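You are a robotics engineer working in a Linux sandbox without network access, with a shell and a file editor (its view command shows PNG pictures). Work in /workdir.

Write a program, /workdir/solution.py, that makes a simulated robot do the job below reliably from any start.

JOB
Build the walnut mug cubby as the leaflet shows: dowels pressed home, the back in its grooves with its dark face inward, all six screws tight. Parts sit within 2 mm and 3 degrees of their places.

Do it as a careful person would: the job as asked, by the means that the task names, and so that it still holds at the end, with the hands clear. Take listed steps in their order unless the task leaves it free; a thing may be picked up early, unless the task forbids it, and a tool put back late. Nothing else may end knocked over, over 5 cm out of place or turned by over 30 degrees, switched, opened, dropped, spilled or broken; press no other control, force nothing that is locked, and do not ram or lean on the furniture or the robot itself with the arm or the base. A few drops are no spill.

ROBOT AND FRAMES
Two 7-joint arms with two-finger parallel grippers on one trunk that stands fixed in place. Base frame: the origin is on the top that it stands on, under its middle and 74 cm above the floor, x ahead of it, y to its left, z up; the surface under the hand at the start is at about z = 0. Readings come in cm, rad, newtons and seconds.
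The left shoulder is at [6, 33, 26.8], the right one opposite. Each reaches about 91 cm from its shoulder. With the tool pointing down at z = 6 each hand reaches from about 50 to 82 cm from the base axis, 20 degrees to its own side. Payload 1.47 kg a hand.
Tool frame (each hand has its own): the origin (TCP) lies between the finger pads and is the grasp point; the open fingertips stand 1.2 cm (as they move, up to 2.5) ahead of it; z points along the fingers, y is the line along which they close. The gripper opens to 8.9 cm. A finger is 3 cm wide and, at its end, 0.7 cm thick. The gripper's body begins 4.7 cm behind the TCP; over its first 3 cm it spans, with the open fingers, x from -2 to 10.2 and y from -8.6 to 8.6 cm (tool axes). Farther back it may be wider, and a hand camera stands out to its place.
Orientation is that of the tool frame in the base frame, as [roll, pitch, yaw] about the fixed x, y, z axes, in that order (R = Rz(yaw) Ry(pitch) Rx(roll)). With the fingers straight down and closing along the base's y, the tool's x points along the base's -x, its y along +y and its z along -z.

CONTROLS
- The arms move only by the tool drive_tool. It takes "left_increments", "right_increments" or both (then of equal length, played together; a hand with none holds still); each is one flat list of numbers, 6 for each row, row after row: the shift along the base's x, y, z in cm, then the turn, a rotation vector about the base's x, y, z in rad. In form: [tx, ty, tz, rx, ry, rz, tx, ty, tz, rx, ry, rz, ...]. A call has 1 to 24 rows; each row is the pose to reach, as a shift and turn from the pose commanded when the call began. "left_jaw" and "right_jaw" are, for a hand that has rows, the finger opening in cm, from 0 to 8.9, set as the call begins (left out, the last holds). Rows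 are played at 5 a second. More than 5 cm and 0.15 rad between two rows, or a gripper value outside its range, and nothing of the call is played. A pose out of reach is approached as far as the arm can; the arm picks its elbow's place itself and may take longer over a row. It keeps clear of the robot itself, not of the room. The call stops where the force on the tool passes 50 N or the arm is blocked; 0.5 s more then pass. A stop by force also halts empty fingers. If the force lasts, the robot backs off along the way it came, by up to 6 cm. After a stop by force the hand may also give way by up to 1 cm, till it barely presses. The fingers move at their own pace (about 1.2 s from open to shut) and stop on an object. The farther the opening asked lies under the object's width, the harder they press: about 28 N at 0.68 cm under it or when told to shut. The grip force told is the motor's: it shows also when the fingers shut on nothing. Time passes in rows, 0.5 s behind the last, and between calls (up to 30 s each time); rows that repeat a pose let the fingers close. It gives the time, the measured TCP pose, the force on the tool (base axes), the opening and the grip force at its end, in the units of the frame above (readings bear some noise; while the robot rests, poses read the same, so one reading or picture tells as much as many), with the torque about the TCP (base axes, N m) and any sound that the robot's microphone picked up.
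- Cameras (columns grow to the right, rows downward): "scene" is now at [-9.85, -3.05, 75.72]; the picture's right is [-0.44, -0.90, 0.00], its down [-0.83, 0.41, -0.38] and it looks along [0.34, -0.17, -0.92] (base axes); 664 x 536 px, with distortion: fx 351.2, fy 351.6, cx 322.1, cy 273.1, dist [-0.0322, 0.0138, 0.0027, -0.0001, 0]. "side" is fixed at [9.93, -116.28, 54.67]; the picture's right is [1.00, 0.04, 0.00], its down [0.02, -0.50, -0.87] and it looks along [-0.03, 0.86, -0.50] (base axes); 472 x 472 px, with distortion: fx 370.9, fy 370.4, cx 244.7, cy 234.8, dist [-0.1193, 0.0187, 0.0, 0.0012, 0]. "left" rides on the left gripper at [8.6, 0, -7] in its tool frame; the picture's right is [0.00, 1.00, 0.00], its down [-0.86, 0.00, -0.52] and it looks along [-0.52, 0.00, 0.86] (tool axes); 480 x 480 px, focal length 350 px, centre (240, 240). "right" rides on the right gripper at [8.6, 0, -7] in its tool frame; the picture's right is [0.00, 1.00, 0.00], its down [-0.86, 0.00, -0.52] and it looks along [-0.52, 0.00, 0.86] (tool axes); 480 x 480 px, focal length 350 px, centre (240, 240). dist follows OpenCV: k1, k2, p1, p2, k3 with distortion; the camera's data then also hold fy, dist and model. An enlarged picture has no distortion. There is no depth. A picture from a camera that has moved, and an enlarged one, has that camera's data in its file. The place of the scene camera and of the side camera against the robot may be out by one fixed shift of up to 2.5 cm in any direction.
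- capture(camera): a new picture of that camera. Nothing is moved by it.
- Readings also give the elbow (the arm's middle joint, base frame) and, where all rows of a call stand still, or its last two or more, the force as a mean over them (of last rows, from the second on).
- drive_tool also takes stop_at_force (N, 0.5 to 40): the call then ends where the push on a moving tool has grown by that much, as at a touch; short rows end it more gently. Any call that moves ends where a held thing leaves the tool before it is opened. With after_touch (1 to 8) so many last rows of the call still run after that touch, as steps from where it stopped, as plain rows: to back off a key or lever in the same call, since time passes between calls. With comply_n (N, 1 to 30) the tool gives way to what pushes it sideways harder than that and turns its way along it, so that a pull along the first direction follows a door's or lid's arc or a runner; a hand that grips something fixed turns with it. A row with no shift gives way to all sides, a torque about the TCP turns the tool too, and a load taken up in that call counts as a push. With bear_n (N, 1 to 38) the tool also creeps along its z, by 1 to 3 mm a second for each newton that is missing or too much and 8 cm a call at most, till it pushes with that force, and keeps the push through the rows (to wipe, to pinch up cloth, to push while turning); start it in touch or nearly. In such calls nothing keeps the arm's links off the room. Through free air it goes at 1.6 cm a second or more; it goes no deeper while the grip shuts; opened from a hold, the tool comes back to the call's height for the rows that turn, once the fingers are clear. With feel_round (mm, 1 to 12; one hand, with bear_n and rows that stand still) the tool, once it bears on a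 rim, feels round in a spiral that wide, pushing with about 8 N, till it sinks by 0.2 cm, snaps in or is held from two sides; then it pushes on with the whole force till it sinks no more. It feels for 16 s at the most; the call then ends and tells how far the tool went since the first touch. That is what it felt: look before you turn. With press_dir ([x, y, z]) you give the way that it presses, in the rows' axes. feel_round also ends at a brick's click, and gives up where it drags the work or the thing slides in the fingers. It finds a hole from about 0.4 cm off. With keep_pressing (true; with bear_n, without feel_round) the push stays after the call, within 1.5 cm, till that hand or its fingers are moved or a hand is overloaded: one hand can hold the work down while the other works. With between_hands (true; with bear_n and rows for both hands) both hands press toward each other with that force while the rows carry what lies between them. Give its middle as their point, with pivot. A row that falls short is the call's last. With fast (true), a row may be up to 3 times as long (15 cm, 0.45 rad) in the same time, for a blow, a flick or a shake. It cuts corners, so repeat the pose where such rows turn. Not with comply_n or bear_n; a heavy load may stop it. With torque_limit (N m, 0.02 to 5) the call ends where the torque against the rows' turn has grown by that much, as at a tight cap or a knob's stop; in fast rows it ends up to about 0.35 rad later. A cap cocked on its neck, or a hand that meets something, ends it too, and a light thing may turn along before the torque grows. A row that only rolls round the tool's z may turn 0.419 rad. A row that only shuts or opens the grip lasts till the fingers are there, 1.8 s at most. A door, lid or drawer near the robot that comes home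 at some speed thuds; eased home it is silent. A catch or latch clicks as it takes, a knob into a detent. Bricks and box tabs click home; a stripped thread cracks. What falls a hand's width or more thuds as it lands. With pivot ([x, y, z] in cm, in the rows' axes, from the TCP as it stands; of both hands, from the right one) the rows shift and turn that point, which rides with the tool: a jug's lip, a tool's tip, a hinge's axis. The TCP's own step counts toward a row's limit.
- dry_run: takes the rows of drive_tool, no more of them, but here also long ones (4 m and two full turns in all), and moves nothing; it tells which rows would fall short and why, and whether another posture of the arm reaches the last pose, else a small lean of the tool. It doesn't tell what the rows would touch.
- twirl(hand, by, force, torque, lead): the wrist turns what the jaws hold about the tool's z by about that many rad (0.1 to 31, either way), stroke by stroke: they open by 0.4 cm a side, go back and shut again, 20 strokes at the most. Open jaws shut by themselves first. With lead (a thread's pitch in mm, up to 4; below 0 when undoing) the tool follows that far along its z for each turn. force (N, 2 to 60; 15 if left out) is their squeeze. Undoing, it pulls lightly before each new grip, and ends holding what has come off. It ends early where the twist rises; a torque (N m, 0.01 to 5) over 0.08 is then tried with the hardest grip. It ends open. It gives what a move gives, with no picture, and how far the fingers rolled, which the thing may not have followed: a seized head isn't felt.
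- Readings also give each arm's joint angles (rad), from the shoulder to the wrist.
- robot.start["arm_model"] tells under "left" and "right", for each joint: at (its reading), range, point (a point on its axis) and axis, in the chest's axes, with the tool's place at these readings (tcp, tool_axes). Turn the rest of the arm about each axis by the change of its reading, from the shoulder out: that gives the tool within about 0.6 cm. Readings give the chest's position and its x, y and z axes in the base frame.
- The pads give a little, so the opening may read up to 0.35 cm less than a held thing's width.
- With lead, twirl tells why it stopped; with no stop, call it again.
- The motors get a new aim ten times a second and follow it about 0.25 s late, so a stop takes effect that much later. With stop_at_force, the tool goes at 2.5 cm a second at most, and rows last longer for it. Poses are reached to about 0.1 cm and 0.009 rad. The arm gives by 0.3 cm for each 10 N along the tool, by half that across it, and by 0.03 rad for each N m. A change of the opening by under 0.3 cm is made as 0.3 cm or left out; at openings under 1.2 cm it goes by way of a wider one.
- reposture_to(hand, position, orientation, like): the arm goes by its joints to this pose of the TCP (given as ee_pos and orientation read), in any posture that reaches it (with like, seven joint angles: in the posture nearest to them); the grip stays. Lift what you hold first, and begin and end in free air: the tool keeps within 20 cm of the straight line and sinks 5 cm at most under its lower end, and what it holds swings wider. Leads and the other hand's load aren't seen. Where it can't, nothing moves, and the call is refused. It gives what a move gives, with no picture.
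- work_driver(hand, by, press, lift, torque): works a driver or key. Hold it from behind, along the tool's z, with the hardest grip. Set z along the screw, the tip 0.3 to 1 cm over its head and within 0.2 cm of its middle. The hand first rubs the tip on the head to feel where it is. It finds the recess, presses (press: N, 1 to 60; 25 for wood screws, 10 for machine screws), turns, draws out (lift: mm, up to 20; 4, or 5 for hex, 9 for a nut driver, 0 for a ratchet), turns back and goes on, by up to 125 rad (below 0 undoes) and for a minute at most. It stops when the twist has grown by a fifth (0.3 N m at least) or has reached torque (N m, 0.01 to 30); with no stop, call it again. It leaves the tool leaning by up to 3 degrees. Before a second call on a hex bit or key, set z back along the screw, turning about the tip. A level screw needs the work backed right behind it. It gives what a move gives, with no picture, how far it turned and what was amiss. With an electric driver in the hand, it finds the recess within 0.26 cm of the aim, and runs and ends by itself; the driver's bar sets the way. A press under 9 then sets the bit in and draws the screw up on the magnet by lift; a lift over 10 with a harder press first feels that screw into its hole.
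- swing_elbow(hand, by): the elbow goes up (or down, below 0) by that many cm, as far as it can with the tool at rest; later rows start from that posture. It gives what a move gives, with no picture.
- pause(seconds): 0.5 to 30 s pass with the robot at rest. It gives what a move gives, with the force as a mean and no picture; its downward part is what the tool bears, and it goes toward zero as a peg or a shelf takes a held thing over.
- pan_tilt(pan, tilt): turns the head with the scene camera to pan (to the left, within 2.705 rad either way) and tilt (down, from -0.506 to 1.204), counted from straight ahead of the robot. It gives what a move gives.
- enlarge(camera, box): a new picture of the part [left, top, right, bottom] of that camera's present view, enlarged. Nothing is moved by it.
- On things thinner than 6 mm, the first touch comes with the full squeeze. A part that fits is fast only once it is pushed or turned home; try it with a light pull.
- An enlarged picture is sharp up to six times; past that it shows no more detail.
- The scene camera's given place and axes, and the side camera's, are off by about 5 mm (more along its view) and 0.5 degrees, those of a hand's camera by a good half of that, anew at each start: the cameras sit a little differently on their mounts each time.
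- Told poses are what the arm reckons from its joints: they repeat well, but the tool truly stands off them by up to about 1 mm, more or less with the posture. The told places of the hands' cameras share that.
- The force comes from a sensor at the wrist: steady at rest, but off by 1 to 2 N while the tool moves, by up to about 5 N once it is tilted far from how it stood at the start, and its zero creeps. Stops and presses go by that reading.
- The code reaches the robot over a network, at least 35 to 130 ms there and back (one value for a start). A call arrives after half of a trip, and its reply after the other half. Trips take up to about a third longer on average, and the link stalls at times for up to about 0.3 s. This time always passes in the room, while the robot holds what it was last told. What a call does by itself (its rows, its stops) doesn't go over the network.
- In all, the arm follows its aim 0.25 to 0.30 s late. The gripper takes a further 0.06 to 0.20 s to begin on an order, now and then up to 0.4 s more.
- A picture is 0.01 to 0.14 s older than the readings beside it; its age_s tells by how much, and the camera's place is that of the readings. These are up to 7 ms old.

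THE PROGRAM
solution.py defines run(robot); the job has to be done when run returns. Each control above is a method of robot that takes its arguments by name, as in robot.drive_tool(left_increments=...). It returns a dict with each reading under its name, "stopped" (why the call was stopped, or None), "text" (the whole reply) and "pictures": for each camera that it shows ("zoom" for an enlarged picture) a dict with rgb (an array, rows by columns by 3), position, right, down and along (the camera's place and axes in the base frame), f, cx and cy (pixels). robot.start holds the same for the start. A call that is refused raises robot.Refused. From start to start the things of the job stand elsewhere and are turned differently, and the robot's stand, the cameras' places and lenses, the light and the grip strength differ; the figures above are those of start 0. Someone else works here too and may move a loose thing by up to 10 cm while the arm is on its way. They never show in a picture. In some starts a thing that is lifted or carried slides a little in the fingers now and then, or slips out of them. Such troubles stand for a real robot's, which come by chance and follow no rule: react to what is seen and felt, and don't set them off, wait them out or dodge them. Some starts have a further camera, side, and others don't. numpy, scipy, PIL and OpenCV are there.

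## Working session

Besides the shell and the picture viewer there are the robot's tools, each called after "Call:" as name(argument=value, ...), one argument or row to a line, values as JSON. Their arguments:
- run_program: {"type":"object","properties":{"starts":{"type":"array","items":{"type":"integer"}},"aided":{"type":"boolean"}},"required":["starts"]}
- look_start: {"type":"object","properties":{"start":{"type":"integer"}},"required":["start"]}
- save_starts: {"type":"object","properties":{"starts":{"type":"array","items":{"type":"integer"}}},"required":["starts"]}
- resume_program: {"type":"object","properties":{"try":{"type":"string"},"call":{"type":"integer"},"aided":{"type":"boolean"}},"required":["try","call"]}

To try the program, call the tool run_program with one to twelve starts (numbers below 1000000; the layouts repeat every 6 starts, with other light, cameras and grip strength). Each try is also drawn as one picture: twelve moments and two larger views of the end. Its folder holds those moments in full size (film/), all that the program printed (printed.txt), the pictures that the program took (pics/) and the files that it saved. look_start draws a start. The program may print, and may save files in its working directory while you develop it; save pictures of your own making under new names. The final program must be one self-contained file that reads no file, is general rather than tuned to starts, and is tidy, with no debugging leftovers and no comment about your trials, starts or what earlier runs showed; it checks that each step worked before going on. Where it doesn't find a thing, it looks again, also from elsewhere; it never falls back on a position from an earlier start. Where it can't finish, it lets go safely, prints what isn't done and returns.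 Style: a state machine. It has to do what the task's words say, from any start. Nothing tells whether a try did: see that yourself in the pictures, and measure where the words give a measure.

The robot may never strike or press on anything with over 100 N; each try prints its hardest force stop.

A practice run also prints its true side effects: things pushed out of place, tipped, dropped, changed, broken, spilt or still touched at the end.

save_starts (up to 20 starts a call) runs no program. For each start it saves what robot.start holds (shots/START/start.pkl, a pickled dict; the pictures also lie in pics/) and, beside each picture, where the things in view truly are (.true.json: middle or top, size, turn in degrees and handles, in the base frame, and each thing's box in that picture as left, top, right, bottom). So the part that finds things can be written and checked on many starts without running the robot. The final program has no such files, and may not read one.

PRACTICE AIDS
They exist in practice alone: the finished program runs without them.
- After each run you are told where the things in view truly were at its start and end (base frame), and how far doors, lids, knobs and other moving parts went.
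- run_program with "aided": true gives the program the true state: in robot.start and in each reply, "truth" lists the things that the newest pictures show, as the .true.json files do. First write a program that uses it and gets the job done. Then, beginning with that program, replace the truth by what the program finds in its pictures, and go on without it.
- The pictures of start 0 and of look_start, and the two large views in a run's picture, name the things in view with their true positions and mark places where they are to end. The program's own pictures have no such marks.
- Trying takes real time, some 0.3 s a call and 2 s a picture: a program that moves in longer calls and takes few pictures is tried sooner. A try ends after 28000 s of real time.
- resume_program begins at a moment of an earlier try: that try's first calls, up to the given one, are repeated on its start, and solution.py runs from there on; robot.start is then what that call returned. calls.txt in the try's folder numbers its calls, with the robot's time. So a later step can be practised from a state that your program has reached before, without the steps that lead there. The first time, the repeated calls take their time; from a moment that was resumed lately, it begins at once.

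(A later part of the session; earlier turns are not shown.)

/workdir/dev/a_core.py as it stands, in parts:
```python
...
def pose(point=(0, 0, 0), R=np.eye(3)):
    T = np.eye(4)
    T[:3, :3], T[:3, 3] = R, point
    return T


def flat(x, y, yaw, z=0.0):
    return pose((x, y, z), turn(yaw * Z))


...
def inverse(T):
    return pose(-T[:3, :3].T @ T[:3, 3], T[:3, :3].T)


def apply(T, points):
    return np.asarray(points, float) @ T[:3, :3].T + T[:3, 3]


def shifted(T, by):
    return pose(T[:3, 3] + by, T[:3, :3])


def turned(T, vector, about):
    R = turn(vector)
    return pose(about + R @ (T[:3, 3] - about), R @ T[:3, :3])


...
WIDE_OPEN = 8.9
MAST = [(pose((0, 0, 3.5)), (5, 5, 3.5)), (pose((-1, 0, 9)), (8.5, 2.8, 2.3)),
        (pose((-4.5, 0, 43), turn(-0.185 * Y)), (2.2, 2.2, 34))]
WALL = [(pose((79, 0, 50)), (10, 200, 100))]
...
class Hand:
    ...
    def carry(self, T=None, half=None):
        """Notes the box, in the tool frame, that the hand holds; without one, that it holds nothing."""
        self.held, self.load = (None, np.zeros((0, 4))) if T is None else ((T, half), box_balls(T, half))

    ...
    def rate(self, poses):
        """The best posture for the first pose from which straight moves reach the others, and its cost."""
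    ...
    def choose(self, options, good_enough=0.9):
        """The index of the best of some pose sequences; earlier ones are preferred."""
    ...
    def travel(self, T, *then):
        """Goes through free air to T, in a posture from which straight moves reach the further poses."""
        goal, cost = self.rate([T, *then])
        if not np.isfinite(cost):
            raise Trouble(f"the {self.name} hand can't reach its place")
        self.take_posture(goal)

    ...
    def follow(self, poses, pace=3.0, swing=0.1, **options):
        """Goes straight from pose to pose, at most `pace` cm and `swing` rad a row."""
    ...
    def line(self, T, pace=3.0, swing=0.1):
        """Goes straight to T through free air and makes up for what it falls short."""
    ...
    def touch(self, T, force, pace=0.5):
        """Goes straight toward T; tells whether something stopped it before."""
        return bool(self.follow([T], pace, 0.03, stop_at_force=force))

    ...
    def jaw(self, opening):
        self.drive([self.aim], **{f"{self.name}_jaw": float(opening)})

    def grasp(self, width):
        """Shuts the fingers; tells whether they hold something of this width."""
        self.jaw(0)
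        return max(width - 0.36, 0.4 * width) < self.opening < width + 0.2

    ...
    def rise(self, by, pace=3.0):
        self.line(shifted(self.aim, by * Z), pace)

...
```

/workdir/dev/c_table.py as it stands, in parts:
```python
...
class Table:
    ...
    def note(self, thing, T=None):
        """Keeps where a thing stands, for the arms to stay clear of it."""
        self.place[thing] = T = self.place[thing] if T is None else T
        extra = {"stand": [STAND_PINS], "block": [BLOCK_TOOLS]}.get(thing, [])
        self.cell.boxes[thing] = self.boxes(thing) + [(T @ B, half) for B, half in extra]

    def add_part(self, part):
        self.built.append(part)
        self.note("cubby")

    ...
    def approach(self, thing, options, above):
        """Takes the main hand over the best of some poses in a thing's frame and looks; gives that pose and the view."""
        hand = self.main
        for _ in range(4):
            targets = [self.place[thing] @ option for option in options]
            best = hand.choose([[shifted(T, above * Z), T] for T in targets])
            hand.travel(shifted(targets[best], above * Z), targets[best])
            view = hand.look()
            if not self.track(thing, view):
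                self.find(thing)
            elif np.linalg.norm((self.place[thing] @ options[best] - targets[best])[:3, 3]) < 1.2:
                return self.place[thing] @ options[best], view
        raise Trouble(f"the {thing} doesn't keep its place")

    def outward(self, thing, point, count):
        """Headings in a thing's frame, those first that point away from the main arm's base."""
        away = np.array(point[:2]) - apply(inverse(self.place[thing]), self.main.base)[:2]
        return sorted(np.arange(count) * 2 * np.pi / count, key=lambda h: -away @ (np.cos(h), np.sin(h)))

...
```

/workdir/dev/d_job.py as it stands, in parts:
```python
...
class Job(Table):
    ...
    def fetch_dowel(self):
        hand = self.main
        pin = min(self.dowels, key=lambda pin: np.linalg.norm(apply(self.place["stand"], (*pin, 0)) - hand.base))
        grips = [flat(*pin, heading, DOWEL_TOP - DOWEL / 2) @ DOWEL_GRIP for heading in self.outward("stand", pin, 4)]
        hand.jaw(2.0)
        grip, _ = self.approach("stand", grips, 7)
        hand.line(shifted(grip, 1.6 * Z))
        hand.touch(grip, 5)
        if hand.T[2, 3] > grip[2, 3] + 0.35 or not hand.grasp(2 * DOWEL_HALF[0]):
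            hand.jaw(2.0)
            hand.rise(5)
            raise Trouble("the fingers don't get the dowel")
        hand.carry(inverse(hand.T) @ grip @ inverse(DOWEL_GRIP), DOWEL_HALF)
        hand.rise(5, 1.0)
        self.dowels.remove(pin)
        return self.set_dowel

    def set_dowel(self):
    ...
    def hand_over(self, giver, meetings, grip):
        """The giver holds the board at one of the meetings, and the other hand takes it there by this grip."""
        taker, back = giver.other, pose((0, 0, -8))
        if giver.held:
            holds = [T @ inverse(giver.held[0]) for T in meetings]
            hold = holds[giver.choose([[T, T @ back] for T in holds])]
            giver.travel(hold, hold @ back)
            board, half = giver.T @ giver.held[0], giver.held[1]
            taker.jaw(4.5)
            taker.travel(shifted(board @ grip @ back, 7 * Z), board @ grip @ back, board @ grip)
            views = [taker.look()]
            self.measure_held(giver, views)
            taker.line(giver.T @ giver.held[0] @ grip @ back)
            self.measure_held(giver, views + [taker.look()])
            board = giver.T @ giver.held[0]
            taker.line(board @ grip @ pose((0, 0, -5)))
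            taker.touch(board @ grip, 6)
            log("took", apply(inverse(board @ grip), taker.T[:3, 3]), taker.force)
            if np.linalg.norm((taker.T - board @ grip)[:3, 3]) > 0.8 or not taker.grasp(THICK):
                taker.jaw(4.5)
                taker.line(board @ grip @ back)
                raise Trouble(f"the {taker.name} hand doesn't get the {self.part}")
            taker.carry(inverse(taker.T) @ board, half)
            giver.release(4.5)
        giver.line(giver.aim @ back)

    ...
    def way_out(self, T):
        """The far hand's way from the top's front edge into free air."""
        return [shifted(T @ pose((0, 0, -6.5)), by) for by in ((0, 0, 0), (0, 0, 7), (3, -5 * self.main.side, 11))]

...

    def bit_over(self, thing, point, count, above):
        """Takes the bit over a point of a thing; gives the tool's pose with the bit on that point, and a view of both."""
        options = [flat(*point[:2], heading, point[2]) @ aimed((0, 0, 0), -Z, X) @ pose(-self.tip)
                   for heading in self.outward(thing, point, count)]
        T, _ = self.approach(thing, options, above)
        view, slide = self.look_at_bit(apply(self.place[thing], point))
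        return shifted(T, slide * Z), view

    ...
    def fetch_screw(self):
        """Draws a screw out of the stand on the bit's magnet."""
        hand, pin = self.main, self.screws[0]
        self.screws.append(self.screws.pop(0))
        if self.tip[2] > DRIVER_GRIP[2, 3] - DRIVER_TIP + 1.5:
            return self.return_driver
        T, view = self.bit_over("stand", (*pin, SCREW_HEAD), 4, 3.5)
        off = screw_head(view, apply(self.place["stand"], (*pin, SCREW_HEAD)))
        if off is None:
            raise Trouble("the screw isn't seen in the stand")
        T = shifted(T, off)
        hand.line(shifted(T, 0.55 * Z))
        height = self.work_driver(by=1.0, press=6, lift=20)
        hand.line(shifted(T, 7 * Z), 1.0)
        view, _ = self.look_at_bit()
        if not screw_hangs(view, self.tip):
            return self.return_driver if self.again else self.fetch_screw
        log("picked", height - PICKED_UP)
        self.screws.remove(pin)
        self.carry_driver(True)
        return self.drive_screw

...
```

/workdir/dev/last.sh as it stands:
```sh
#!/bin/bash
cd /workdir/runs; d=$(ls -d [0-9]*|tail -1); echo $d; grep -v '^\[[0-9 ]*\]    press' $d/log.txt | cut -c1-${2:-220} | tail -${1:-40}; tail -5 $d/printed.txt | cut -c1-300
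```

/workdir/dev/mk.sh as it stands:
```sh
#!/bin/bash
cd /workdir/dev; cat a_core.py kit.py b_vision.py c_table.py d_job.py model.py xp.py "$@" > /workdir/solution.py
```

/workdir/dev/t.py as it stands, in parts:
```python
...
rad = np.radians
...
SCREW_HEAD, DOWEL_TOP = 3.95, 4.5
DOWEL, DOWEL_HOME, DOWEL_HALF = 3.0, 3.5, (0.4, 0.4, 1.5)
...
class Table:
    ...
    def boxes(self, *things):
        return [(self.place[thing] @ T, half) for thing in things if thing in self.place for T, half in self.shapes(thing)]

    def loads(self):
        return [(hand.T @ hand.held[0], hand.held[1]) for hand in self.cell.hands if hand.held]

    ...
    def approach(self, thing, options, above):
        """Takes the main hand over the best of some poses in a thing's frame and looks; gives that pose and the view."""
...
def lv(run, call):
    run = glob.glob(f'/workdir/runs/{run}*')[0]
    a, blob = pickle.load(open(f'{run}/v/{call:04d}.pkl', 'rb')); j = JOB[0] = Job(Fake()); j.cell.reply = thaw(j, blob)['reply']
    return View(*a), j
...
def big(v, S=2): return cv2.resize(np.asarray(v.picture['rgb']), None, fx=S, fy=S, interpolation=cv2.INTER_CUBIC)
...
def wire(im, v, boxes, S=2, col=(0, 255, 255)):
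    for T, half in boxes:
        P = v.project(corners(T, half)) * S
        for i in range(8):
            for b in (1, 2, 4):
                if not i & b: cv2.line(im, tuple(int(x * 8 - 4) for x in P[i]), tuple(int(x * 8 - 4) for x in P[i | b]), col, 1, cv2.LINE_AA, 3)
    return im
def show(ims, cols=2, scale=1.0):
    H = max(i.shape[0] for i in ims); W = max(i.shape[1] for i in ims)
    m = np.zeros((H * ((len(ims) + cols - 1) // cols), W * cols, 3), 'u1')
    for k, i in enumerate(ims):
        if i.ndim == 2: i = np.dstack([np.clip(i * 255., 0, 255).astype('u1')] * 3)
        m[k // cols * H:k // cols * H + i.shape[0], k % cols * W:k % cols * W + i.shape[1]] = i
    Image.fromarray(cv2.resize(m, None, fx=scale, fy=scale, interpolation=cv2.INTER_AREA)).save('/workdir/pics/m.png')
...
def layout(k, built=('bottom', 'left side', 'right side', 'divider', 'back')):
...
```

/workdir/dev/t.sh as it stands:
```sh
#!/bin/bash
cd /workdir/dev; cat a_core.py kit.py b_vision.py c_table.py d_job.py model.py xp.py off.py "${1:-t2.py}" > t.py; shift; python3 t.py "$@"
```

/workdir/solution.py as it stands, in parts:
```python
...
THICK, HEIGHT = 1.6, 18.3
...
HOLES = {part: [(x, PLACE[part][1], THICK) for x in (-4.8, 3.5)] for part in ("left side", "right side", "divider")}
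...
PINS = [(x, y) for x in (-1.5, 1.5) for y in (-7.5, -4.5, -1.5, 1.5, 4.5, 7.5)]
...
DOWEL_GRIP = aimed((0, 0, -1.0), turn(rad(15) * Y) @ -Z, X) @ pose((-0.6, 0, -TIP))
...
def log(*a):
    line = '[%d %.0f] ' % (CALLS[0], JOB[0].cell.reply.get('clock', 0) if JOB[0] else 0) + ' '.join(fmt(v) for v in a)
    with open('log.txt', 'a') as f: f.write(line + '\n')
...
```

```bash
cd /workdir/dev; python3 - <<'E'
s=open('a_core.py').read()
s=s.replace('''MAST = [(pose((0, 0, 3.5)), (5, 5, 3.5)), (pose((-1, 0, 9)), (8.5, 2.8, 2.3)),
''','''MAST = [(pose((0, 0, 3.5)), (5, 5, 3.5)), (pose((0, 0, 8.5)), (4, 2.8, 1.5)), (pose((-1, 0, 10.4)), (8.4, 2.7, 0.8)),
''')
s=s.replace('''def turned(T, vector''','''def drawn_back(T, by):
    """A tool pose moved back along its fingers."""
    return T @ pose((0, 0, -by))


def turned(T, vector''')
open('a_core.py','w').write(s)
s=open('c_table.py').read()
s=s.replace('''hand.choose([[shifted(T, above * Z), T] for T in targets])
            hand.travel(shifted(targets[best], above * Z), targets[best])''','''hand.choose([[drawn_back(T, above), T] for T in targets])
            hand.travel(drawn_back(targets[best], above), targets[best])''')
open('c_table.py','w').write(s)
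s=open('d_job.py').read()
s=s.replace('''        hand.line(shifted(grip, 1.6 * Z))
''','''        hand.line(drawn_back(grip, 1.8))
''').replace('''            hand.jaw(2.0)
            hand.rise(5)
''','''            hand.jaw(2.0)
            hand.line(drawn_back(grip, 7))
''').replace('''        hand.rise(5, 1.0)
        self.dowels.remove(pin)
''','''        self.dowels.remove(pin)
        hand.follow([shifted(hand.aim, 2.1 * Z), drawn_back(shifted(hand.aim, 2.1 * Z), 6)], 1.0)
''')
s=s.replace('''        taker, back = giver.other, pose((0, 0, -8))
''','''        taker = giver.other
''').replace('[[T, T @ back] for T in holds]','[[T, drawn_back(T, 8)] for T in holds]').replace('giver.travel(hold, hold @ back)','giver.travel(hold, drawn_back(hold, 8))')
s=s.replace('''            board, half = giver.T @ giver.held[0], giver.held[1]
            taker.jaw(4.5)
            taker.travel(shifted(board @ grip @ back, 7 * Z), board @ grip @ back, board @ grip)
''','''            T = giver.T @ giver.held[0] @ grip
            taker.jaw(4.5)
            taker.travel(shifted(drawn_back(T, 8), 7 * Z), drawn_back(T, 8), T)
''').replace('taker.line(giver.T @ giver.held[0] @ grip @ back)','taker.line(drawn_back(giver.T @ giver.held[0] @ grip, 8))')
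s=s.replace('''            board = giver.T @ giver.held[0]
            taker.line(board @ grip @ pose((0, 0, -5)))
            taker.touch(board @ grip, 6)
            log("took", apply(inverse(board @ grip), taker.T[:3, 3]), taker.force)
            if np.linalg.norm((taker.T - board @ grip)[:3, 3]) > 0.8 or not taker.grasp(THICK):
                taker.jaw(4.5)
                taker.line(board @ grip @ back)
''','''            board, half = giver.T @ giver.held[0], giver.held[1]
            T = board @ grip
            taker.line(drawn_back(T, 5))
            taker.touch(T, 6)
            log("took", apply(inverse(T), taker.T[:3, 3]), taker.force)
            if np.linalg.norm((taker.T - T)[:3, 3]) > 0.8 or not taker.grasp(THICK):
                taker.jaw(4.5)
                taker.line(drawn_back(T, 8))
''').replace('giver.line(giver.aim @ back)','giver.line(drawn_back(giver.aim, 8))').replace('shifted(T @ pose((0, 0, -6.5)), by)','shifted(drawn_back(T, 6.5), by)')
open('d_job.py','w').write(s)
E
cat > t2.py <<'E'
for k in range(6):
    j=layout(k); h=j.main; j.built=['bottom']; j.note('cubby')
    def best(o,ab):
        try: b=h.choose([[drawn_back(T,ab),T] for T in o]); return '%d:%.1f'%(b,h.rate([drawn_back(o[b],ab),o[b]])[1])
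        except Trouble: return 'NONE'
    j.cell.reply[h.name+'_opening']=2.0
    print(k,'dowel',[best([j.place['stand']@flat(*p,a,3)@DOWEL_GRIP for a in j.outward('stand',p,4)],7) for p in PINS])
    h.carry(inverse(DOWEL_GRIP),DOWEL_HALF); j.cell.reply[h.name+'_opening']=.8
    out=[]
    for part in HOLES:
        for p in HOLES[part]: out.append(best([j.place['cubby']@flat(*p[:2],a,3.1)@DOWEL_GRIP for a in j.outward('cubby',p,12)],4))
        j.add_part(part)
    print('  set',out)
E
./t.sh t2.py; ./mk.sh; python3 -m pyflakes ../solution.py 2>&1 | head
```

```text
0 dowel ['0:0.4', '0:0.4', '0:0.4', '0:0.4', '0:0.4', '0:0.4', '0:0.4', '0:0.4', '0:0.4', '0:0.4', '0:0.4', '0:0.4']
  set ['0:0.4', '0:0.3', '0:0.3', '0:0.7', '0:0.3', '2:0.3']
1 dowel ['1:0.6', '0:0.8', '0:0.6', '0:1.1', '1:1.1', '1:0.9', '1:0.5', '0:0.7', '0:0.4', '0:0.5', '1:0.8', '1:0.5']
  set ['0:0.3', '0:0.2', '1:0.4', '0:0.3', '0:0.3', '0:0.3']
2 dowel ['2:1.0', '2:0.6', '2:0.6', '2:0.7', '0:0.8', '0:0.5', '0:0.8', '3:0.7', '0:0.9', '0:0.4', '0:0.4', '0:0.5']
  set ['0:0.3', '1:0.3', '0:0.4', '0:0.3', '0:0.3', '2:0.3']
3 dowel ['0:0.4', '0:0.4', '0:0.8', '2:0.8', '2:0.8', '2:0.7', '0:0.4', '0:0.4', '0:0.4', '0:0.4', '0:0.9', '2:0.6']
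  set ['0:0.4', '3:0.3', '1:0.4', '0:0.4', '0:0.3', '2:0.3']
4 dowel ['1:0.5', '0:0.6', '0:0.5', '1:0.5', '1:0.5', '1:0.5', '1:0.5', '0:0.8', '0:0.4', '0:0.4', '0:0.6', '0:0.4']
  set ['0:0.3', '0:0.2', '1:0.4', '0:0.3', '0:0.3', '0:0.3']
5 dowel ['NONE', '2:0.6', '0:0.4', '0:0.4', '0:0.4', '0:0.6', '0:1.0', '0:0.4', '0:0.4', '0:0.4', '0:0.4', '0:0.4']
  set ['0:0.3', '0:0.3', '1:0.4', '0:0.3', '0:0.3', '0:0.4']
python3.13: No module named pyflakes
```

```bash
cd /workdir/dev; python3 - <<'E'
s=open('d_job.py').read()
s=s.replace('''        grips = [flat(*pin, heading, DOWEL_TOP - DOWEL / 2) @ DOWEL_GRIP for heading in self.outward("stand", pin, 4)]
        hand.jaw(2.0)
        grip, _ = self.approach("stand", grips, 7)
''','''        headings = [heading + twist for twist in rad((0, 15, -15)) for heading in self.outward("stand", pin, 4)]
        hand.jaw(1.9)
        grip, _ = self.approach("stand", [flat(*pin, h, DOWEL_TOP - DOWEL / 2) @ DOWEL_GRIP for h in headings], 6)
''').replace('''            hand.jaw(2.0)
            hand.line(drawn_back(grip, 7))''','''            hand.jaw(1.9)
            hand.line(drawn_back(grip, 6))''').replace("drawn_back(shifted(hand.aim, 2.1 * Z), 6)]","drawn_back(shifted(hand.aim, 2.1 * Z), 4)]")
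s=s.replace('''T, view = self.bit_over("stand", (*pin, SCREW_HEAD), 4, 3.5)''','''T, view = self.bit_over("stand", (*pin, SCREW_HEAD), 3.5)''').replace("def bit_over(self, thing, point, count, above)","def bit_over(self, thing, point, above)").replace("for heading in self.outward(thing, point, count)]\n        T, _","for heading in self.outward(thing, point, 8)]\n        T, _").replace(", 8, 4)",", 4)")
open('d_job.py','w').write(s)
E
cat > t2.py <<'E'
for k in range(6):
    j=layout(k); h=j.main; j.built=['bottom']; j.note('cubby')
    def best(o,ab):
        try: b=h.choose([[drawn_back(T,ab),T] for T in o]); return '%d:%.1f'%(b,h.rate([drawn_back(o[b],ab),o[b]])[1])
        except Trouble: return 'NONE'
    j.cell.reply[h.name+'_opening']=1.9
    print(k,'dowel',[best([j.place['stand']@flat(*p,a+t,3)@DOWEL_GRIP for t in rad((0,15,-15)) for a in j.outward('stand',p,4)],6) for p in PINS])
E
./t.sh t2.py; ./mk.sh; grep -n "bit_over" d_job.py
```

```text
0 dowel ['0:0.4', '0:0.4', '0:0.4', '0:0.4', '0:0.4', '0:0.4', '0:0.4', '0:0.4', '0:0.4', '0:0.4', '0:0.4', '0:0.4']
1 dowel ['1:0.6', '0:0.4', '0:0.6', '0:1.2', '1:1.3', '1:1.1', '1:0.5', '0:0.4', '0:0.4', '0:0.6', '1:0.7', '1:0.5']
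2 dowel ['2:1.0', '2:0.6', '2:0.7', '2:0.7', '0:0.9', '0:0.5', '0:0.7', '0:0.9', '0:0.7', '0:0.4', '0:0.4', '0:0.5']
3 dowel ['0:0.4', '0:0.4', '0:0.9', '2:0.9', '2:0.9', '2:0.8', '0:0.4', '0:0.4', '0:0.4', '0:0.4', '0:0.9', '2:0.6']
4 dowel ['1:0.5', '0:0.4', '0:0.5', '1:0.5', '1:0.5', '1:0.5', '1:0.5', '0:0.6', '0:0.4', '0:0.4', '0:0.6', '0:0.4']
5 dowel ['7:0.7', '2:0.6', '0:0.4', '0:0.4', '0:0.4', '0:0.7', '0:0.9', '0:0.4', '0:0.4', '0:0.4', '0:0.4', '0:0.4']
550:    def bit_over(self, thing, point, above):
572:        T, view = self.bit_over("stand", (*pin, SCREW_HEAD), 3.5)
590:        T, view = self.bit_over("cubby", np.add(hole, (0, 0, SCREW - 0.25)), 4)
609:        T, _ = self.bit_over("cubby", np.add(self.hole, (0, 0, max(self.spot + 0.2, 0))), 4)
```

Call:
run_program(
  starts=[6],
)

```text
start 6: the program ran to its end; ended at 1190 s after 678 calls; force stops 0; side effects: mug cubby top is still touched; picture: runs/053_start6/film.png
truly, at the start (base frame, cm): cubby bottom middle [20.5, -34.8, 0.8], turned -89.0 degrees; cubby side middle [26.2, 17.7, 8.3], turned 8.0 degrees; cubby side middle [27.8, 6.8, 8.3], turned 8.0 degrees; cubby divider middle [27.0, 12.2, 7.7], turned 8.0 degrees; cubby back middle [28.6, 1.6, 10.5], turned 8.0 degrees; cubby top middle [25.4, 23.6, 8.3], turned 8.0 degrees; wooden dowel middle [8.0, -61.6, 3.0], turned -119.0 degrees; wooden dowel middle [0.6, -74.7, 3.0], turned -119.0 degrees; wood screw middle [10.6, -63.1, 2.3], turned -119.0 degrees; wood screw middle [9.2, -65.7, 2.3], turned -119.0 degrees; wooden dowel middle [6.2, -70.9, 3.0], turned -119.0 degrees; electric cross screwdriver middle [30.9, -74.3, 15.9], turned -90.0 degrees; cross screwdriver middle [31.0, -65.9, 10.1], turned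 -90.0 degrees; way bar (green end pushed in: it drives in; red: o middle [30.4, -74.3, 10.8], slid to 0.5 (shut -0.5, open 0.5); electric cross screwdriver shaft middle [31.0, -74.3, 5.5], turned to -0.0 degrees (shut 0.0, open 360.0); tool block middle [31.0, -70.0, 3.5], turned -90.0 degrees
truly, at the end (base frame, cm): cubby bottom middle [26.6, -24.5, 0.8], turned -93.0 degrees; cubby side middle [27.5, -8.3, 10.8], turned -89.0 degrees; cubby side middle [25.6, -40.7, 10.8], turned -100.0 degrees; cubby divider middle [25.9, -24.5, 10.8], turned -172.0 degrees; cubby back middle [33.1, -24.8, 10.7], turned -93.0 degrees; cubby top middle [34.9, -0.5, 44.0], turned -115.0 degrees; wooden dowel middle [30.0, -24.7, 2.0], turned 25.0 degrees; wooden dowel middle [29.1, -40.9, 2.0], turned -35.0 degrees
truly, parts that move: way bar (green end pushed in: it drives in; red: o slides from -5 (shut) to 5 (open) mm: 5 at the start, 5 to 5 on the way, 5 at the end; electric cross screwdriver shaft turns from 0 (shut) to 360 (open) degrees: -0 at the start, -0 to -0 on the way, -0 at the end
set_upright: the divider doesn't go onto its dowels
pass_top: the board isn't seen in the right hand
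pass_top: the board isn't seen in the right hand
pass_top: the board isn't seen in the right hand
pass_top: the board isn't seen in the right hand
Not done
```

```bash
cd /workdir/dev; ./last.sh 70 200
```

```text
053_start6
[477 839] STATE pass_foot divider [3.5 0.  1.6] real 587
[486 861] held right [ 0.593 -0.095 -0.231 -0.005  0.     0.006] share 0.771 0.771 doubt [0.193 0.054 0.038 0.004 0.002 0.004]
[489 864] held right [ 0.212  0.05  -0.031 -0.001 -0.002 -0.004] share 0.904 0.9 doubt [0.028 0.016 0.013 0.001 0.002 0.001]
[491 868] took [ 0.006 -0.061 -0.013] [-0.9 -0.2  0. ]
[494 872] STATE pass_head divider [3.5 0.  1.6] real 610
[502 893] held left [ 0.379 -0.117 -0.719 -0.001 -0.009 -0.001] share 0.928 0.928 doubt [0.037 0.045 0.13  0.003 0.002 0.003]
[505 896] held left [ 0.001 -0.018 -0.069  0.     0.001  0.001] share 0.958 0.929 doubt [0.016 0.014 0.023 0.001 0.001 0.001]
[507 900] took [0.078 0.075 0.007] [ 0.9 -0.1 -1.6]
[510 904] STATE set_upright divider [3.5 0.  1.6] real 633
[516 919] track cubby [-0.317 -0.087 -0.253] share 0.922 [0.774] doubt [0.01  0.027 0.001]
[518 921] held right [ 0.012  0.048  0.023  0.001 -0.001  0.001] share 0.986 0.986 doubt [0.252 0.023 0.12  0.002 0.016 0.006]
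[521 926] sink 1 0 0.0464
[525 931] sink 0 0 0.206
[530 936] sink 0.13 0 -0.194
[534 941] sink -0.13 0 0.176
[540 947] sink 0 0.12 -0.224
[544 952] sink 0 -0.12 -0.164
[548 956] sink 0.26 0 -0.204
[552 961] sink -0.26 0 0.176
[553 962] TROUBLE set_upright the divider doesn't go onto its dowels None
[553 962] STATE set_upright divider [3.5 0.  1.6] real 681
[557 966] track cubby [-0.519 -0.06  -0.112] share 0.862 [0.774] doubt [0.01  0.024 0.001]
[559 967] held right [-0.023 -0.     0.229 -0.002  0.003 -0.001] share 0.978 0.978 doubt [0.168 0.023 0.121 0.002 0.011 0.005]
[562 972] sink 1 0 0.0349
[566 977] sink 0 0 0.435
[567 980] second touch [-0.007  0.038  0.625]
[568 981] STATE press_upright divider [3.5 0.  1.6] real 699
[583 1017] pressed -0.16 [-4.1 -1.  37.3] None
[588 1023] track cubby [-0.052 -0.089 -0.392] share 0.989 [0.989] doubt [0.008 0.013 0.   ]
[588 1023] STATE fetch_board back [3.5 0.  1.6] real 739
[591 1028] track rack [ 0.255  0.063 -0.128] share 0.751 [0.571] doubt [0.027 0.008 0.001]
[595 1033] track rack [-0.55   0.15   0.131] share 0.854 [0.57] doubt [0.013 0.011 0.001]
[595 1033] in rack back [ 0.199  0.035 -0.002  0.002  0.    -0.   ] 1 1 [0.144 0.027 0.05  0.002 0.002 0.001]
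[597 1038] at board [ 0.001  0.042 -0.028]
[598 1039] STATE lift_board back [3.5 0.  1.6] real 749
[600 1043] STATE start_back back [3.5 0.  1.6] real 752
[608 1061] over [ 0.071 -0.     0.378 -0.     0.004 -0.     0.114 -0.041 -0.003] [0.982 0.983] 406 (6.48 -0.08 33.13 | -0.24 0.10 0.59) [0.182 0.03  0.049 0.003 0.004 0.003 0.065 0.159 0.003]
[611 1064] over [ 0.047 -0.002 -0.059 -0.001  0.007 -0.     0.04  -0.04  -0.002] [0.862 0.97 ] 403 (6.51 -0.00 31.00 | -1.83 0.04 0.24) [0.177 0.03  0.04  0.002 0.003 0.003 0.062 0.159 0.003]
[615 1071] over [ 0.064 -0.002  0.02  -0.001 -0.006 -0.     0.051 -0.028 -0.001] [0.908 0.976] 379 (6.52 0.16 29.43 | -1.52 0.10 0.19) [0.169 0.03  0.03  0.002 0.003 0.003 0.059 0.159 0.003]
[621 1090] over [-0.001 -0.003 -0.012 -0.     0.014  0.    -0.017 -0.023  0.   ] [0.872 0.992] 369 (6.54 0.25 28.64 | -1.32 0.24 0.21) [0.168 0.03  0.029 0.002 0.002 0.003 0.058 0.159 0.003]
[621 1090] STATE lower_back back [3.5 0.  1.6] real 802
[624 1100] lowering -0.0288 [-0.2  0.8 -1.7]
[625 1103] lowering -0.0488 [-1.   1.3 -1.5]
[626 1106] lowering -0.06 [-2.8  1.1 -0.5]
[627 1108] STATE seat_back back [3.5 0.  1.6] real 821
[634 1122] height [ 6.57  8.   20.4 ] -0.2
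[641 1135] height [ 6.57 -8.   20.4 ] -0.18
[642 1137] STATE fetch_board top [3.5 0.  1.6] real 834
[646 1144] track rack [ 0.284 -0.257  0.007] share 0.767 [0.717] doubt [0.028 0.011 0.001]
[650 1150] track rack [-0.072  0.067  0.026] share 0.89 [0.621] doubt [0.013 0.01  0.001]
[650 1150] in rack top [ 0.097 -0.005 -0.004  0.    -0.    -0.001] 0.98 0.98 [0.085 0.121 0.049 0.009 0.002 0.001]
[653 1155] at board [-0.001 -0.024 -0.096]
[654 1156] STATE lift_board top [3.5 0.  1.6] real 845
[657 1161] STATE pass_top top [3.5 0.  1.6] real 849
[663 1177] held right [ 0.072  0.183 -0.165 -0.011  0.074  0.006] share 0.109 0.115 doubt [0.351 0.096 0.256 0.009 0.016 0.006]
[663 1177] held right [ 0.78   0.102 -0.3   -0.007  0.101  0.004] share 0.119 0.113 doubt [0.791 0.117 0.431 0.011 0.016 0.007]
[663 1177] TROUBLE pass_top the board isn't seen in the right hand None
[663 1177] STATE pass_top top [3.5 0.  1.6] real 861
[668 1182] held right [ 0.092  0.174 -0.098 -0.008  0.084  0.006] share 0.0946 0.116 doubt [0.353 0.096 0.254 0.009 0.014 0.006]
[668 1182] held right [ 0.801  0.101 -0.464 -0.008  0.1    0.004] share 0.0987 0.113 doubt [0.804 0.117 0.437 0.011 0.015 0.007]
[668 1182] TROUBLE pass_top the board isn't seen in the right hand None
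[668 1182] STATE pass_top top [3.5 0.  1.6] real 866
[673 1186] held right [ 0.143  0.161 -0.004 -0.006  0.065  0.007] share 0.131 0.124 doubt [0.349 0.095 0.254 0.008 0.014 0.006]
[673 1186] held right [ 0.96   0.096 -0.184 -0.006  0.066  0.005] share 0.128 0.122 doubt [0.779 0.116 0.428 0.011 0.015 0.007]
[673 1186] TROUBLE pass_top the board isn't seen in the right hand None
[673 1186] STATE pass_top top [3.5 0.  1.6] real 871
[678 1190] held right [ 0.047  0.189 -0.198 -0.01   0.084  0.005] share 0.114 0.121 doubt [0.35  0.091 0.251 0.008 0.014 0.006]
[678 1190] held right [ 0.692  0.104 -0.394 -0.006  0.098  0.004] share 0.0987 0.105 doubt [0.793 0.117 0.436 0.011 0.016 0.007]
[678 1190] TROUBLE pass_top the board isn't seen in the right hand None
[678 1190] STATE pass_top top [3.5 0.  1.6] real 876
pass_top: the board isn't seen in the right hand
pass_top: the board isn't seen in the right hand
pass_top: the board isn't seen in the right hand
pass_top: the board isn't seen in the right hand
Not done
```

```bash
cd /workdir/dev; grep -v '   press' ../runs/053_start6/log.txt | cut -c1-170 | head -150; cat > t2.py <<'E'
ims=[]
for c in (663,516,518,557):
    v,j=lv('053',c); im=big(v,1.3); wire(im,v,j.loads()+j.boxes('cubby'),1.3); ims.append(im)
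show(ims,2,1)
E
./t.sh t2.py
```

```text
[0 0] STATE survey None None real 3
[24 39] search rack (27.03 12.81 0.00 | 8.37) 0.894
[24 39] search cubby (20.75 -35.00 0.00 | 0.00) 0.918
[24 39] search driver (30.94 -74.53 0.00 | 0.00) 0.559
[24 39] search block (31.06 -70.34 0.00 | 0.00) 0.903
[24 39] search stand (5.91 -68.91 0.00 | -29.06) 0.805
[24 39] search leaflet (52.81 -36.00 0.00 | 0.00) 0.644
[25 54] STATE square_up None None real 39
[29 60] track cubby [-0.18   0.278  0.648] share 0.976 [0.992 0.938] doubt [0.011 0.017 0.001]
[29 60] site (28.50 -24.00 0.00 | -4.00) cubby (20.57 -34.72 0.00 | 0.65) [13.336 13.864 12.847]
[40 81] track cubby [-0.216 -0.058  0.716] share 0.0207 [0.017 0.031] doubt [0.15  0.241 0.012]
[40 81] search cubby (27.57 -25.72 0.00 | 8.48) 0.916
[40 81] track cubby [ 0.127 -0.23  -0.071] share 0.964 [0.992 0.896] doubt [0.011 0.017 0.001]
[40 81] site (28.50 -24.00 0.00 | -4.00) cubby (27.73 -25.93 0.00 | 8.41) [2.078 3.74  2.441]
[53 101] track cubby [ 0.565  0.089 -2.163] share 0.121 [0.153 0.042] doubt [0.033 0.072 0.003]
[53 101] search cubby (28.73 -24.18 0.00 | 10.02) 0.916
[53 101] track cubby [-0.009 -0.029 -0.843] share 0.964 [0.988 0.906] doubt [0.011 0.017 0.001]
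[53 101] site (28.50 -24.00 0.00 | -4.00) cubby (28.73 -24.21 0.00 | 9.18) [0.308 2.32  2.749]
[66 123] track cubby [-1.176  0.362 -3.703] share 0.953 [0.979 0.885] doubt [0.011 0.018 0.001]
[66 123] site (28.50 -24.00 0.00 | -4.00) cubby (27.51 -24.04 0.00 | 5.48) [0.994 2.811 0.824]
[79 142] track cubby [ 0.873  0.208 -2.334] share 0.213 [0.207 0.229] doubt [0.035 0.029 0.002]
[79 142] search cubby (29.26 -23.79 0.00 | 0.00) 0.925
[79 142] track cubby [-0.132  0.128  0.48 ] share 0.97 [0.992 0.917] doubt [0.011 0.018 0.001]
[79 142] site (28.50 -24.00 0.00 | -4.00) cubby (29.12 -23.66 0.00 | 0.48) [0.71  0.434 1.516]
[92 165] track cubby [-0.816 -0.198 -2.376] share 0.956 [0.979 0.896] doubt [0.011 0.018 0.001]
[92 165] site (28.50 -24.00 0.00 | -4.00) cubby (28.31 -23.87 0.00 | -1.90) [0.232 0.613 0.241]
[92 165] STATE calibrate None None real 102
[105 183] calibration [-0.068 -0.074  0.     0.089 -0.054 -0.302 -0.002 -0.    -0.   ] [0.976 1.    0.702 1.    0.996 0.917 1.    0.844] [0.023 0.024 0.004 0.061 0.043 0.
[105 183] STATE sort_pins None None real 117
[109 192] track stand [-0.309 -0.224 -0.188] share 1 [1.] doubt [0.018 0.027 0.003]
[111 194] pins [ 0.144  0.121 -0.04  -0.032  0.108  0.127 -0.054 -0.041  0.121  0.143 -0.034 -0.039]
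[111 194] STATE fetch_dowel left side [-4.8 16.2  1.6] real 124
[115 201] track stand [0.016 0.068 0.047] share 0.985 [0.985] doubt [0.014 0.028 0.003]
[119 207] STATE set_dowel left side [-4.8 16.2  1.6] real 134
[127 226] track cubby [0.091 0.035 0.043] share 0.985 [0.932 1.   ] doubt [0.02  0.011 0.001]
[127 226] dowel slide 0.06 1.05
[129 230] sunk [-0.053  0.063  0.36 ]
[130 232] pushed [-0.043  0.053  0.63 ]
[132 234] STATE press_dowel left side [-4.8 16.2  1.6] real 154
[139 243] pressed -0.192 [-4.  -2.4 34. ] None
[140 245] STATE fetch_dowel left side [ 3.5 16.2  1.6] real 161
[147 259] track stand [-0.    -0.037  0.012] share 1 [1.] doubt [0.009 0.042 0.002]
[151 266] STATE set_dowel left side [ 3.5 16.2  1.6] real 173
[157 278] track cubby [-0.053 -0.119  0.286] share 0.885 [0.77  0.979] doubt [0.016 0.012 0.001]
[157 278] dowel slide 0.08 0.89
[159 282] sunk [-0.024  0.053  0.43 ]
[160 284] pushed [-0.074  0.073  0.94 ]
[162 286] STATE press_dowel left side [ 3.5 16.2  1.6] real 188
[169 295] pressed -0.294 [-1.8  0.4 31.9] None
[170 297] STATE fetch_board left side [ 3.5 16.2  1.6] real 195
[175 305] track rack [-0.056 -0.064 -0.115] share 0.847 [0.673] doubt [0.016 0.008 0.001]
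[179 310] track rack [ 0.032 -0.014  0.211] share 0.862 [0.682] doubt [0.009 0.006 0.001]
[179 310] in rack left side [ 0.049 -0.034 -0.014 -0.002 -0.001 -0.003] 0.838 0.904 [0.024 0.04  0.036 0.003 0.002 0.002]
[181 314] at board [-0.061 -0.006  0.013]
[182 316] STATE lift_board left side [ 3.5 16.2  1.6] real 208
[184 320] STATE pass_foot left side [ 3.5 16.2  1.6] real 211
[191 339] held right [ 0.487 -0.102 -0.249  0.004 -0.004  0.009] share 0.876 0.876 doubt [0.19  0.06  0.033 0.003 0.002 0.004]
[194 341] held right [ 0.33   0.089 -0.025 -0.    -0.002 -0.006] share 0.939 0.92 doubt [0.029 0.016 0.013 0.001 0.002 0.001]
[196 346] took [ 0.002  0.106 -0.006] [-0.6  0.2  0.2]
[199 350] STATE pass_head left side [ 3.5 16.2  1.6] real 232
[208 373] held left [ 0.369 -0.064 -0.704  0.001 -0.008 -0.   ] share 0.923 0.915 doubt [0.035 0.045 0.136 0.003 0.002 0.003]
[212 377] held left [-0.015  0.001 -0.055  0.001  0.001  0.002] share 0.96 0.95 doubt [0.016 0.014 0.025 0.001 0.001 0.001]
[214 381] took [-0.071  0.028  0.007] [ 0.4 -0.5 -1.5]
[217 385] STATE set_upright left side [ 3.5 16.2  1.6] real 259
[224 401] track cubby [-0.342 -0.52   0.697] share 0.896 [0.711 1.   ] doubt [0.027 0.038 0.003]
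[226 402] held right [-0.037  0.     0.002  0.001 -0.001 -0.003] share 0.888 0.882 doubt [0.034 0.042 0.222 0.001 0.003 0.006]
[230 409] sink 1 0 0.00571
[236 416] sink 0 0 0.426
[237 418] second touch [-0.073  0.002  0.636]
[238 420] STATE press_upright left side [ 3.5 16.2  1.6] real 286
[254 461] pressed -0.14 [ 1.8 -0.8 34.1] None
[259 467] track cubby [-0.113 -0.013 -0.089] share 1 [1. 1.] doubt [0.012 0.02  0.001]
[259 467] STATE fetch_dowel right side [ -4.8 -16.2   1.6] real 319
[265 478] track stand [-0.022 -0.014 -0.007] share 0.975 [0.975] doubt [0.008 0.055 0.002]
[269 484] STATE set_dowel right side [ -4.8 -16.2   1.6] real 327
[274 492] track cubby [ 0.05   0.03  -0.109] share 1 [0.988 0.958] doubt [0.02  0.011 0.001]
[274 492] dowel slide 0.06 0.829
[276 496] sunk [-0.019  0.013  0.36 ]
[277 498] pushed [ 0.021 -0.027  0.72 ]
[279 500] STATE press_dowel right side [ -4.8 -16.2   1.6] real 339
[286 509] pressed -0.213 [-4.9  3.8 37.1] None
[287 510] STATE fetch_dowel right side [  3.5 -16.2   1.6] real 345
[293 520] track stand [-0.005  0.032  0.027] share 0.982 [0.982] doubt [0.008 0.015 0.002]
[297 526] STATE set_dowel right side [  3.5 -16.2   1.6] real 354
[302 536] track cubby [-0.125 -0.003 -0.496] share 0.989 [0.97  0.938] doubt [0.012 0.012 0.001]
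[302 536] dowel slide 0.08 1.05
[304 539] sunk [-0.041  0.109  0.41 ]
[305 541] pushed [0.019 0.049 0.7  ]
[307 543] STATE press_dowel right side [  3.5 -16.2   1.6] real 368
[314 552] pressed -0.284 [-4.3  0.5 36.3] None
[315 554] STATE fetch_board right side [  3.5 -16.2   1.6] real 375
[320 563] track rack [-0.031  0.025 -0.23 ] share 0.823 [0.661] doubt [0.018 0.008 0.001]
[324 568] track rack [0.017 0.013 0.19 ] share 0.791 [0.621] doubt [0.01  0.008 0.001]
[324 568] in rack right side [ 0.033  0.022  0.028  0.003  0.001 -0.001] 0.897 0.971 [0.024 0.028 0.043 0.002 0.002 0.002]
[326 572] at board [-0.065  0.028  0.254]
[327 573] STATE lift_board right side [  3.5 -16.2   1.6] real 388
[329 578] STATE pass_foot right side [  3.5 -16.2   1.6] real 392
[337 596] held right [ 0.613 -0.033  0.164  0.001  0.011  0.004] share 0.888 0.888 doubt [0.155 0.051 0.027 0.003 0.002 0.003]
[341 600] held right [ 0.082  0.017 -0.015 -0.002 -0.    -0.003] share 0.962 0.949 doubt [0.027 0.016 0.012 0.001 0.001 0.001]
[343 604] took [ 0.019 -0.079 -0.002] [-0.5  0.  -0.1]
[346 608] STATE pass_head right side [  3.5 -16.2   1.6] real 419
[355 629] held left [ 0.312 -0.171 -0.708  0.002 -0.008 -0.005] share 0.902 0.902 doubt [0.033 0.044 0.142 0.003 0.002 0.003]
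[358 632] held left [-0.016  0.012  0.049 -0.001  0.     0.002] share 0.944 0.938 doubt [0.014 0.014 0.024 0.001 0.001 0.001]
[360 636] took [ 0.068 -0.039  0.061] [ 0.6 -0.4 -1.6]
[363 640] STATE set_upright right side [  3.5 -16.2   1.6] real 444
[370 657] track cubby [-0.316  0.211 -0.513] share 0.757 [0.69 1.  ] doubt [0.024 0.028 0.002]
[372 658] held right [-0.122  0.066  0.13   0.002  0.078 -0.001] share 0.995 0.989 doubt [0.036 0.025 0.093 0.001 0.002 0.004]
[375 663] sink 1 0 0.00801
[379 669] sink 0 0 0.408
[380 671] second touch [-0.052  0.008  0.608]
[381 672] STATE press_upright right side [  3.5 -16.2   1.6] real 470
[396 709] pressed -0.15 [-3.4  0.7 37.4] None
[401 716] track cubby [-0.076 -0.079 -0.239] share 0.995 [0.994 1.   ] doubt [0.008 0.013 0.   ]
[401 716] STATE fetch_dowel divider [-4.8  0.   1.6] real 504
[407 727] track stand [ 0.021 -0.043 -0.049] share 1 [1.] doubt [0.018 0.017 0.003]
[411 733] STATE set_dowel divider [-4.8  0.   1.6] real 513
[418 747] track cubby [0.028 0.087 0.094] share 1 [1. 1.] doubt [0.014 0.016 0.001]
[418 747] dowel slide 0.04 0.943
[420 750] sunk [-0.006  0.022  0.42 ]
[421 752] pushed [-0.016  0.002  0.62 ]
[423 755] STATE press_dowel divider [-4.8  0.   1.6] real 527
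[430 764] pressed -0.186 [-2.  -4.8 33.4] None
[431 765] STATE fetch_dowel divider [3.5 0.  1.6] real 535
[438 778] track stand [-0.039 -0.029 -0.03 ] share 1 [1.] doubt [0.023 0.02  0.003]
[442 784] STATE set_dowel divider [3.5 0.  1.6] real 545
[449 798] track cubby [ 0.012 -0.048 -0.152] share 0.895 [0.833 1.   ] doubt [0.009 0.022 0.001]
[449 798] dowel slide 0.02 0.561
[451 802] sunk [-0.076  0.002  0.63 ]
[452 804] pushed [0.014 0.042 1.07 ]
[455 807] STATE press_dowel divider [3.5 0.  1.6] real 561
[463 816] pressed -0.436 [-0.6  0.5 35.3] None
[464 818] STATE fetch_board divider [3.5 0.  1.6] real 571
[468 824] track rack [ 0.189  0.032 -0.164] share 0.781 [0.55] doubt [0.026 0.008 0.001]
[472 829] track rack [-0.191 -0.045  0.155] share 0.692 [0.578] doubt [0.012 0.007 0.001]
[472 829] in rack divider [ 0.025  0.028 -0.006  0.004  0.001 -0.001] 0.871 0.927 [0.024 0.032 0.037 0.003 0.002 0.002]
[474 834] at board [-0.033 -0.016 -0.053]
[475 835] STATE lift_board divider [3.5 0.  1.6] real 584
[477 839] STATE pass_foot divider [3.5 0.  1.6] real 587
[486 861] held right [ 0.593 -0.095 -0.231 -0.005  0.     0.006] share 0.771 0.771 doubt [0.193 0.054 0.038 0.004 0.002 0.004]
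[489 864] held right [ 0.212  0.05  -0.031 -0.001 -0.002 -0.004] share 0.904 0.9 doubt [0.028 0.016 0.013 0.001 0.002 0.001]
[491 868] took [ 0.006 -0.061 -0.013] [-0.9 -0.2  0. ]
[494 872] STATE pass_head divider [3.5 0.  1.6] real 610
[502 893] held left [ 0.379 -0.117 -0.719 -0.001 -0.009 -0.001] share 0.928 0.928 doubt [0.037 0.045 0.13  0.003 0.002 0.003]
[505 896] held left [ 0.001 -0.018 -0.069  0.     0.001  0.001] share 0.958 0.929 doubt [0.016 0.014 0.023 0.001 0.001 0.001]
[507 900] took [0.078 0.075 0.007] [ 0.9 -0.1 -1.6]
[510 904] STATE set_upright divider [3.5 0.  1.6] real 633
[516 919] track cubby [-0.317 -0.087 -0.253] share 0.922 [0.774] doubt [0.01  0.027 0.001]
[518 921] held right [ 0.012  0.048  0.023  0.001 -0.001  0.001] share 0.986 0.986 doubt [0.252 0.023 0.12  0.002 0.016 0.006]
[521 926] sink 1 0 0.0464
[525 931] sink 0 0 0.206
```

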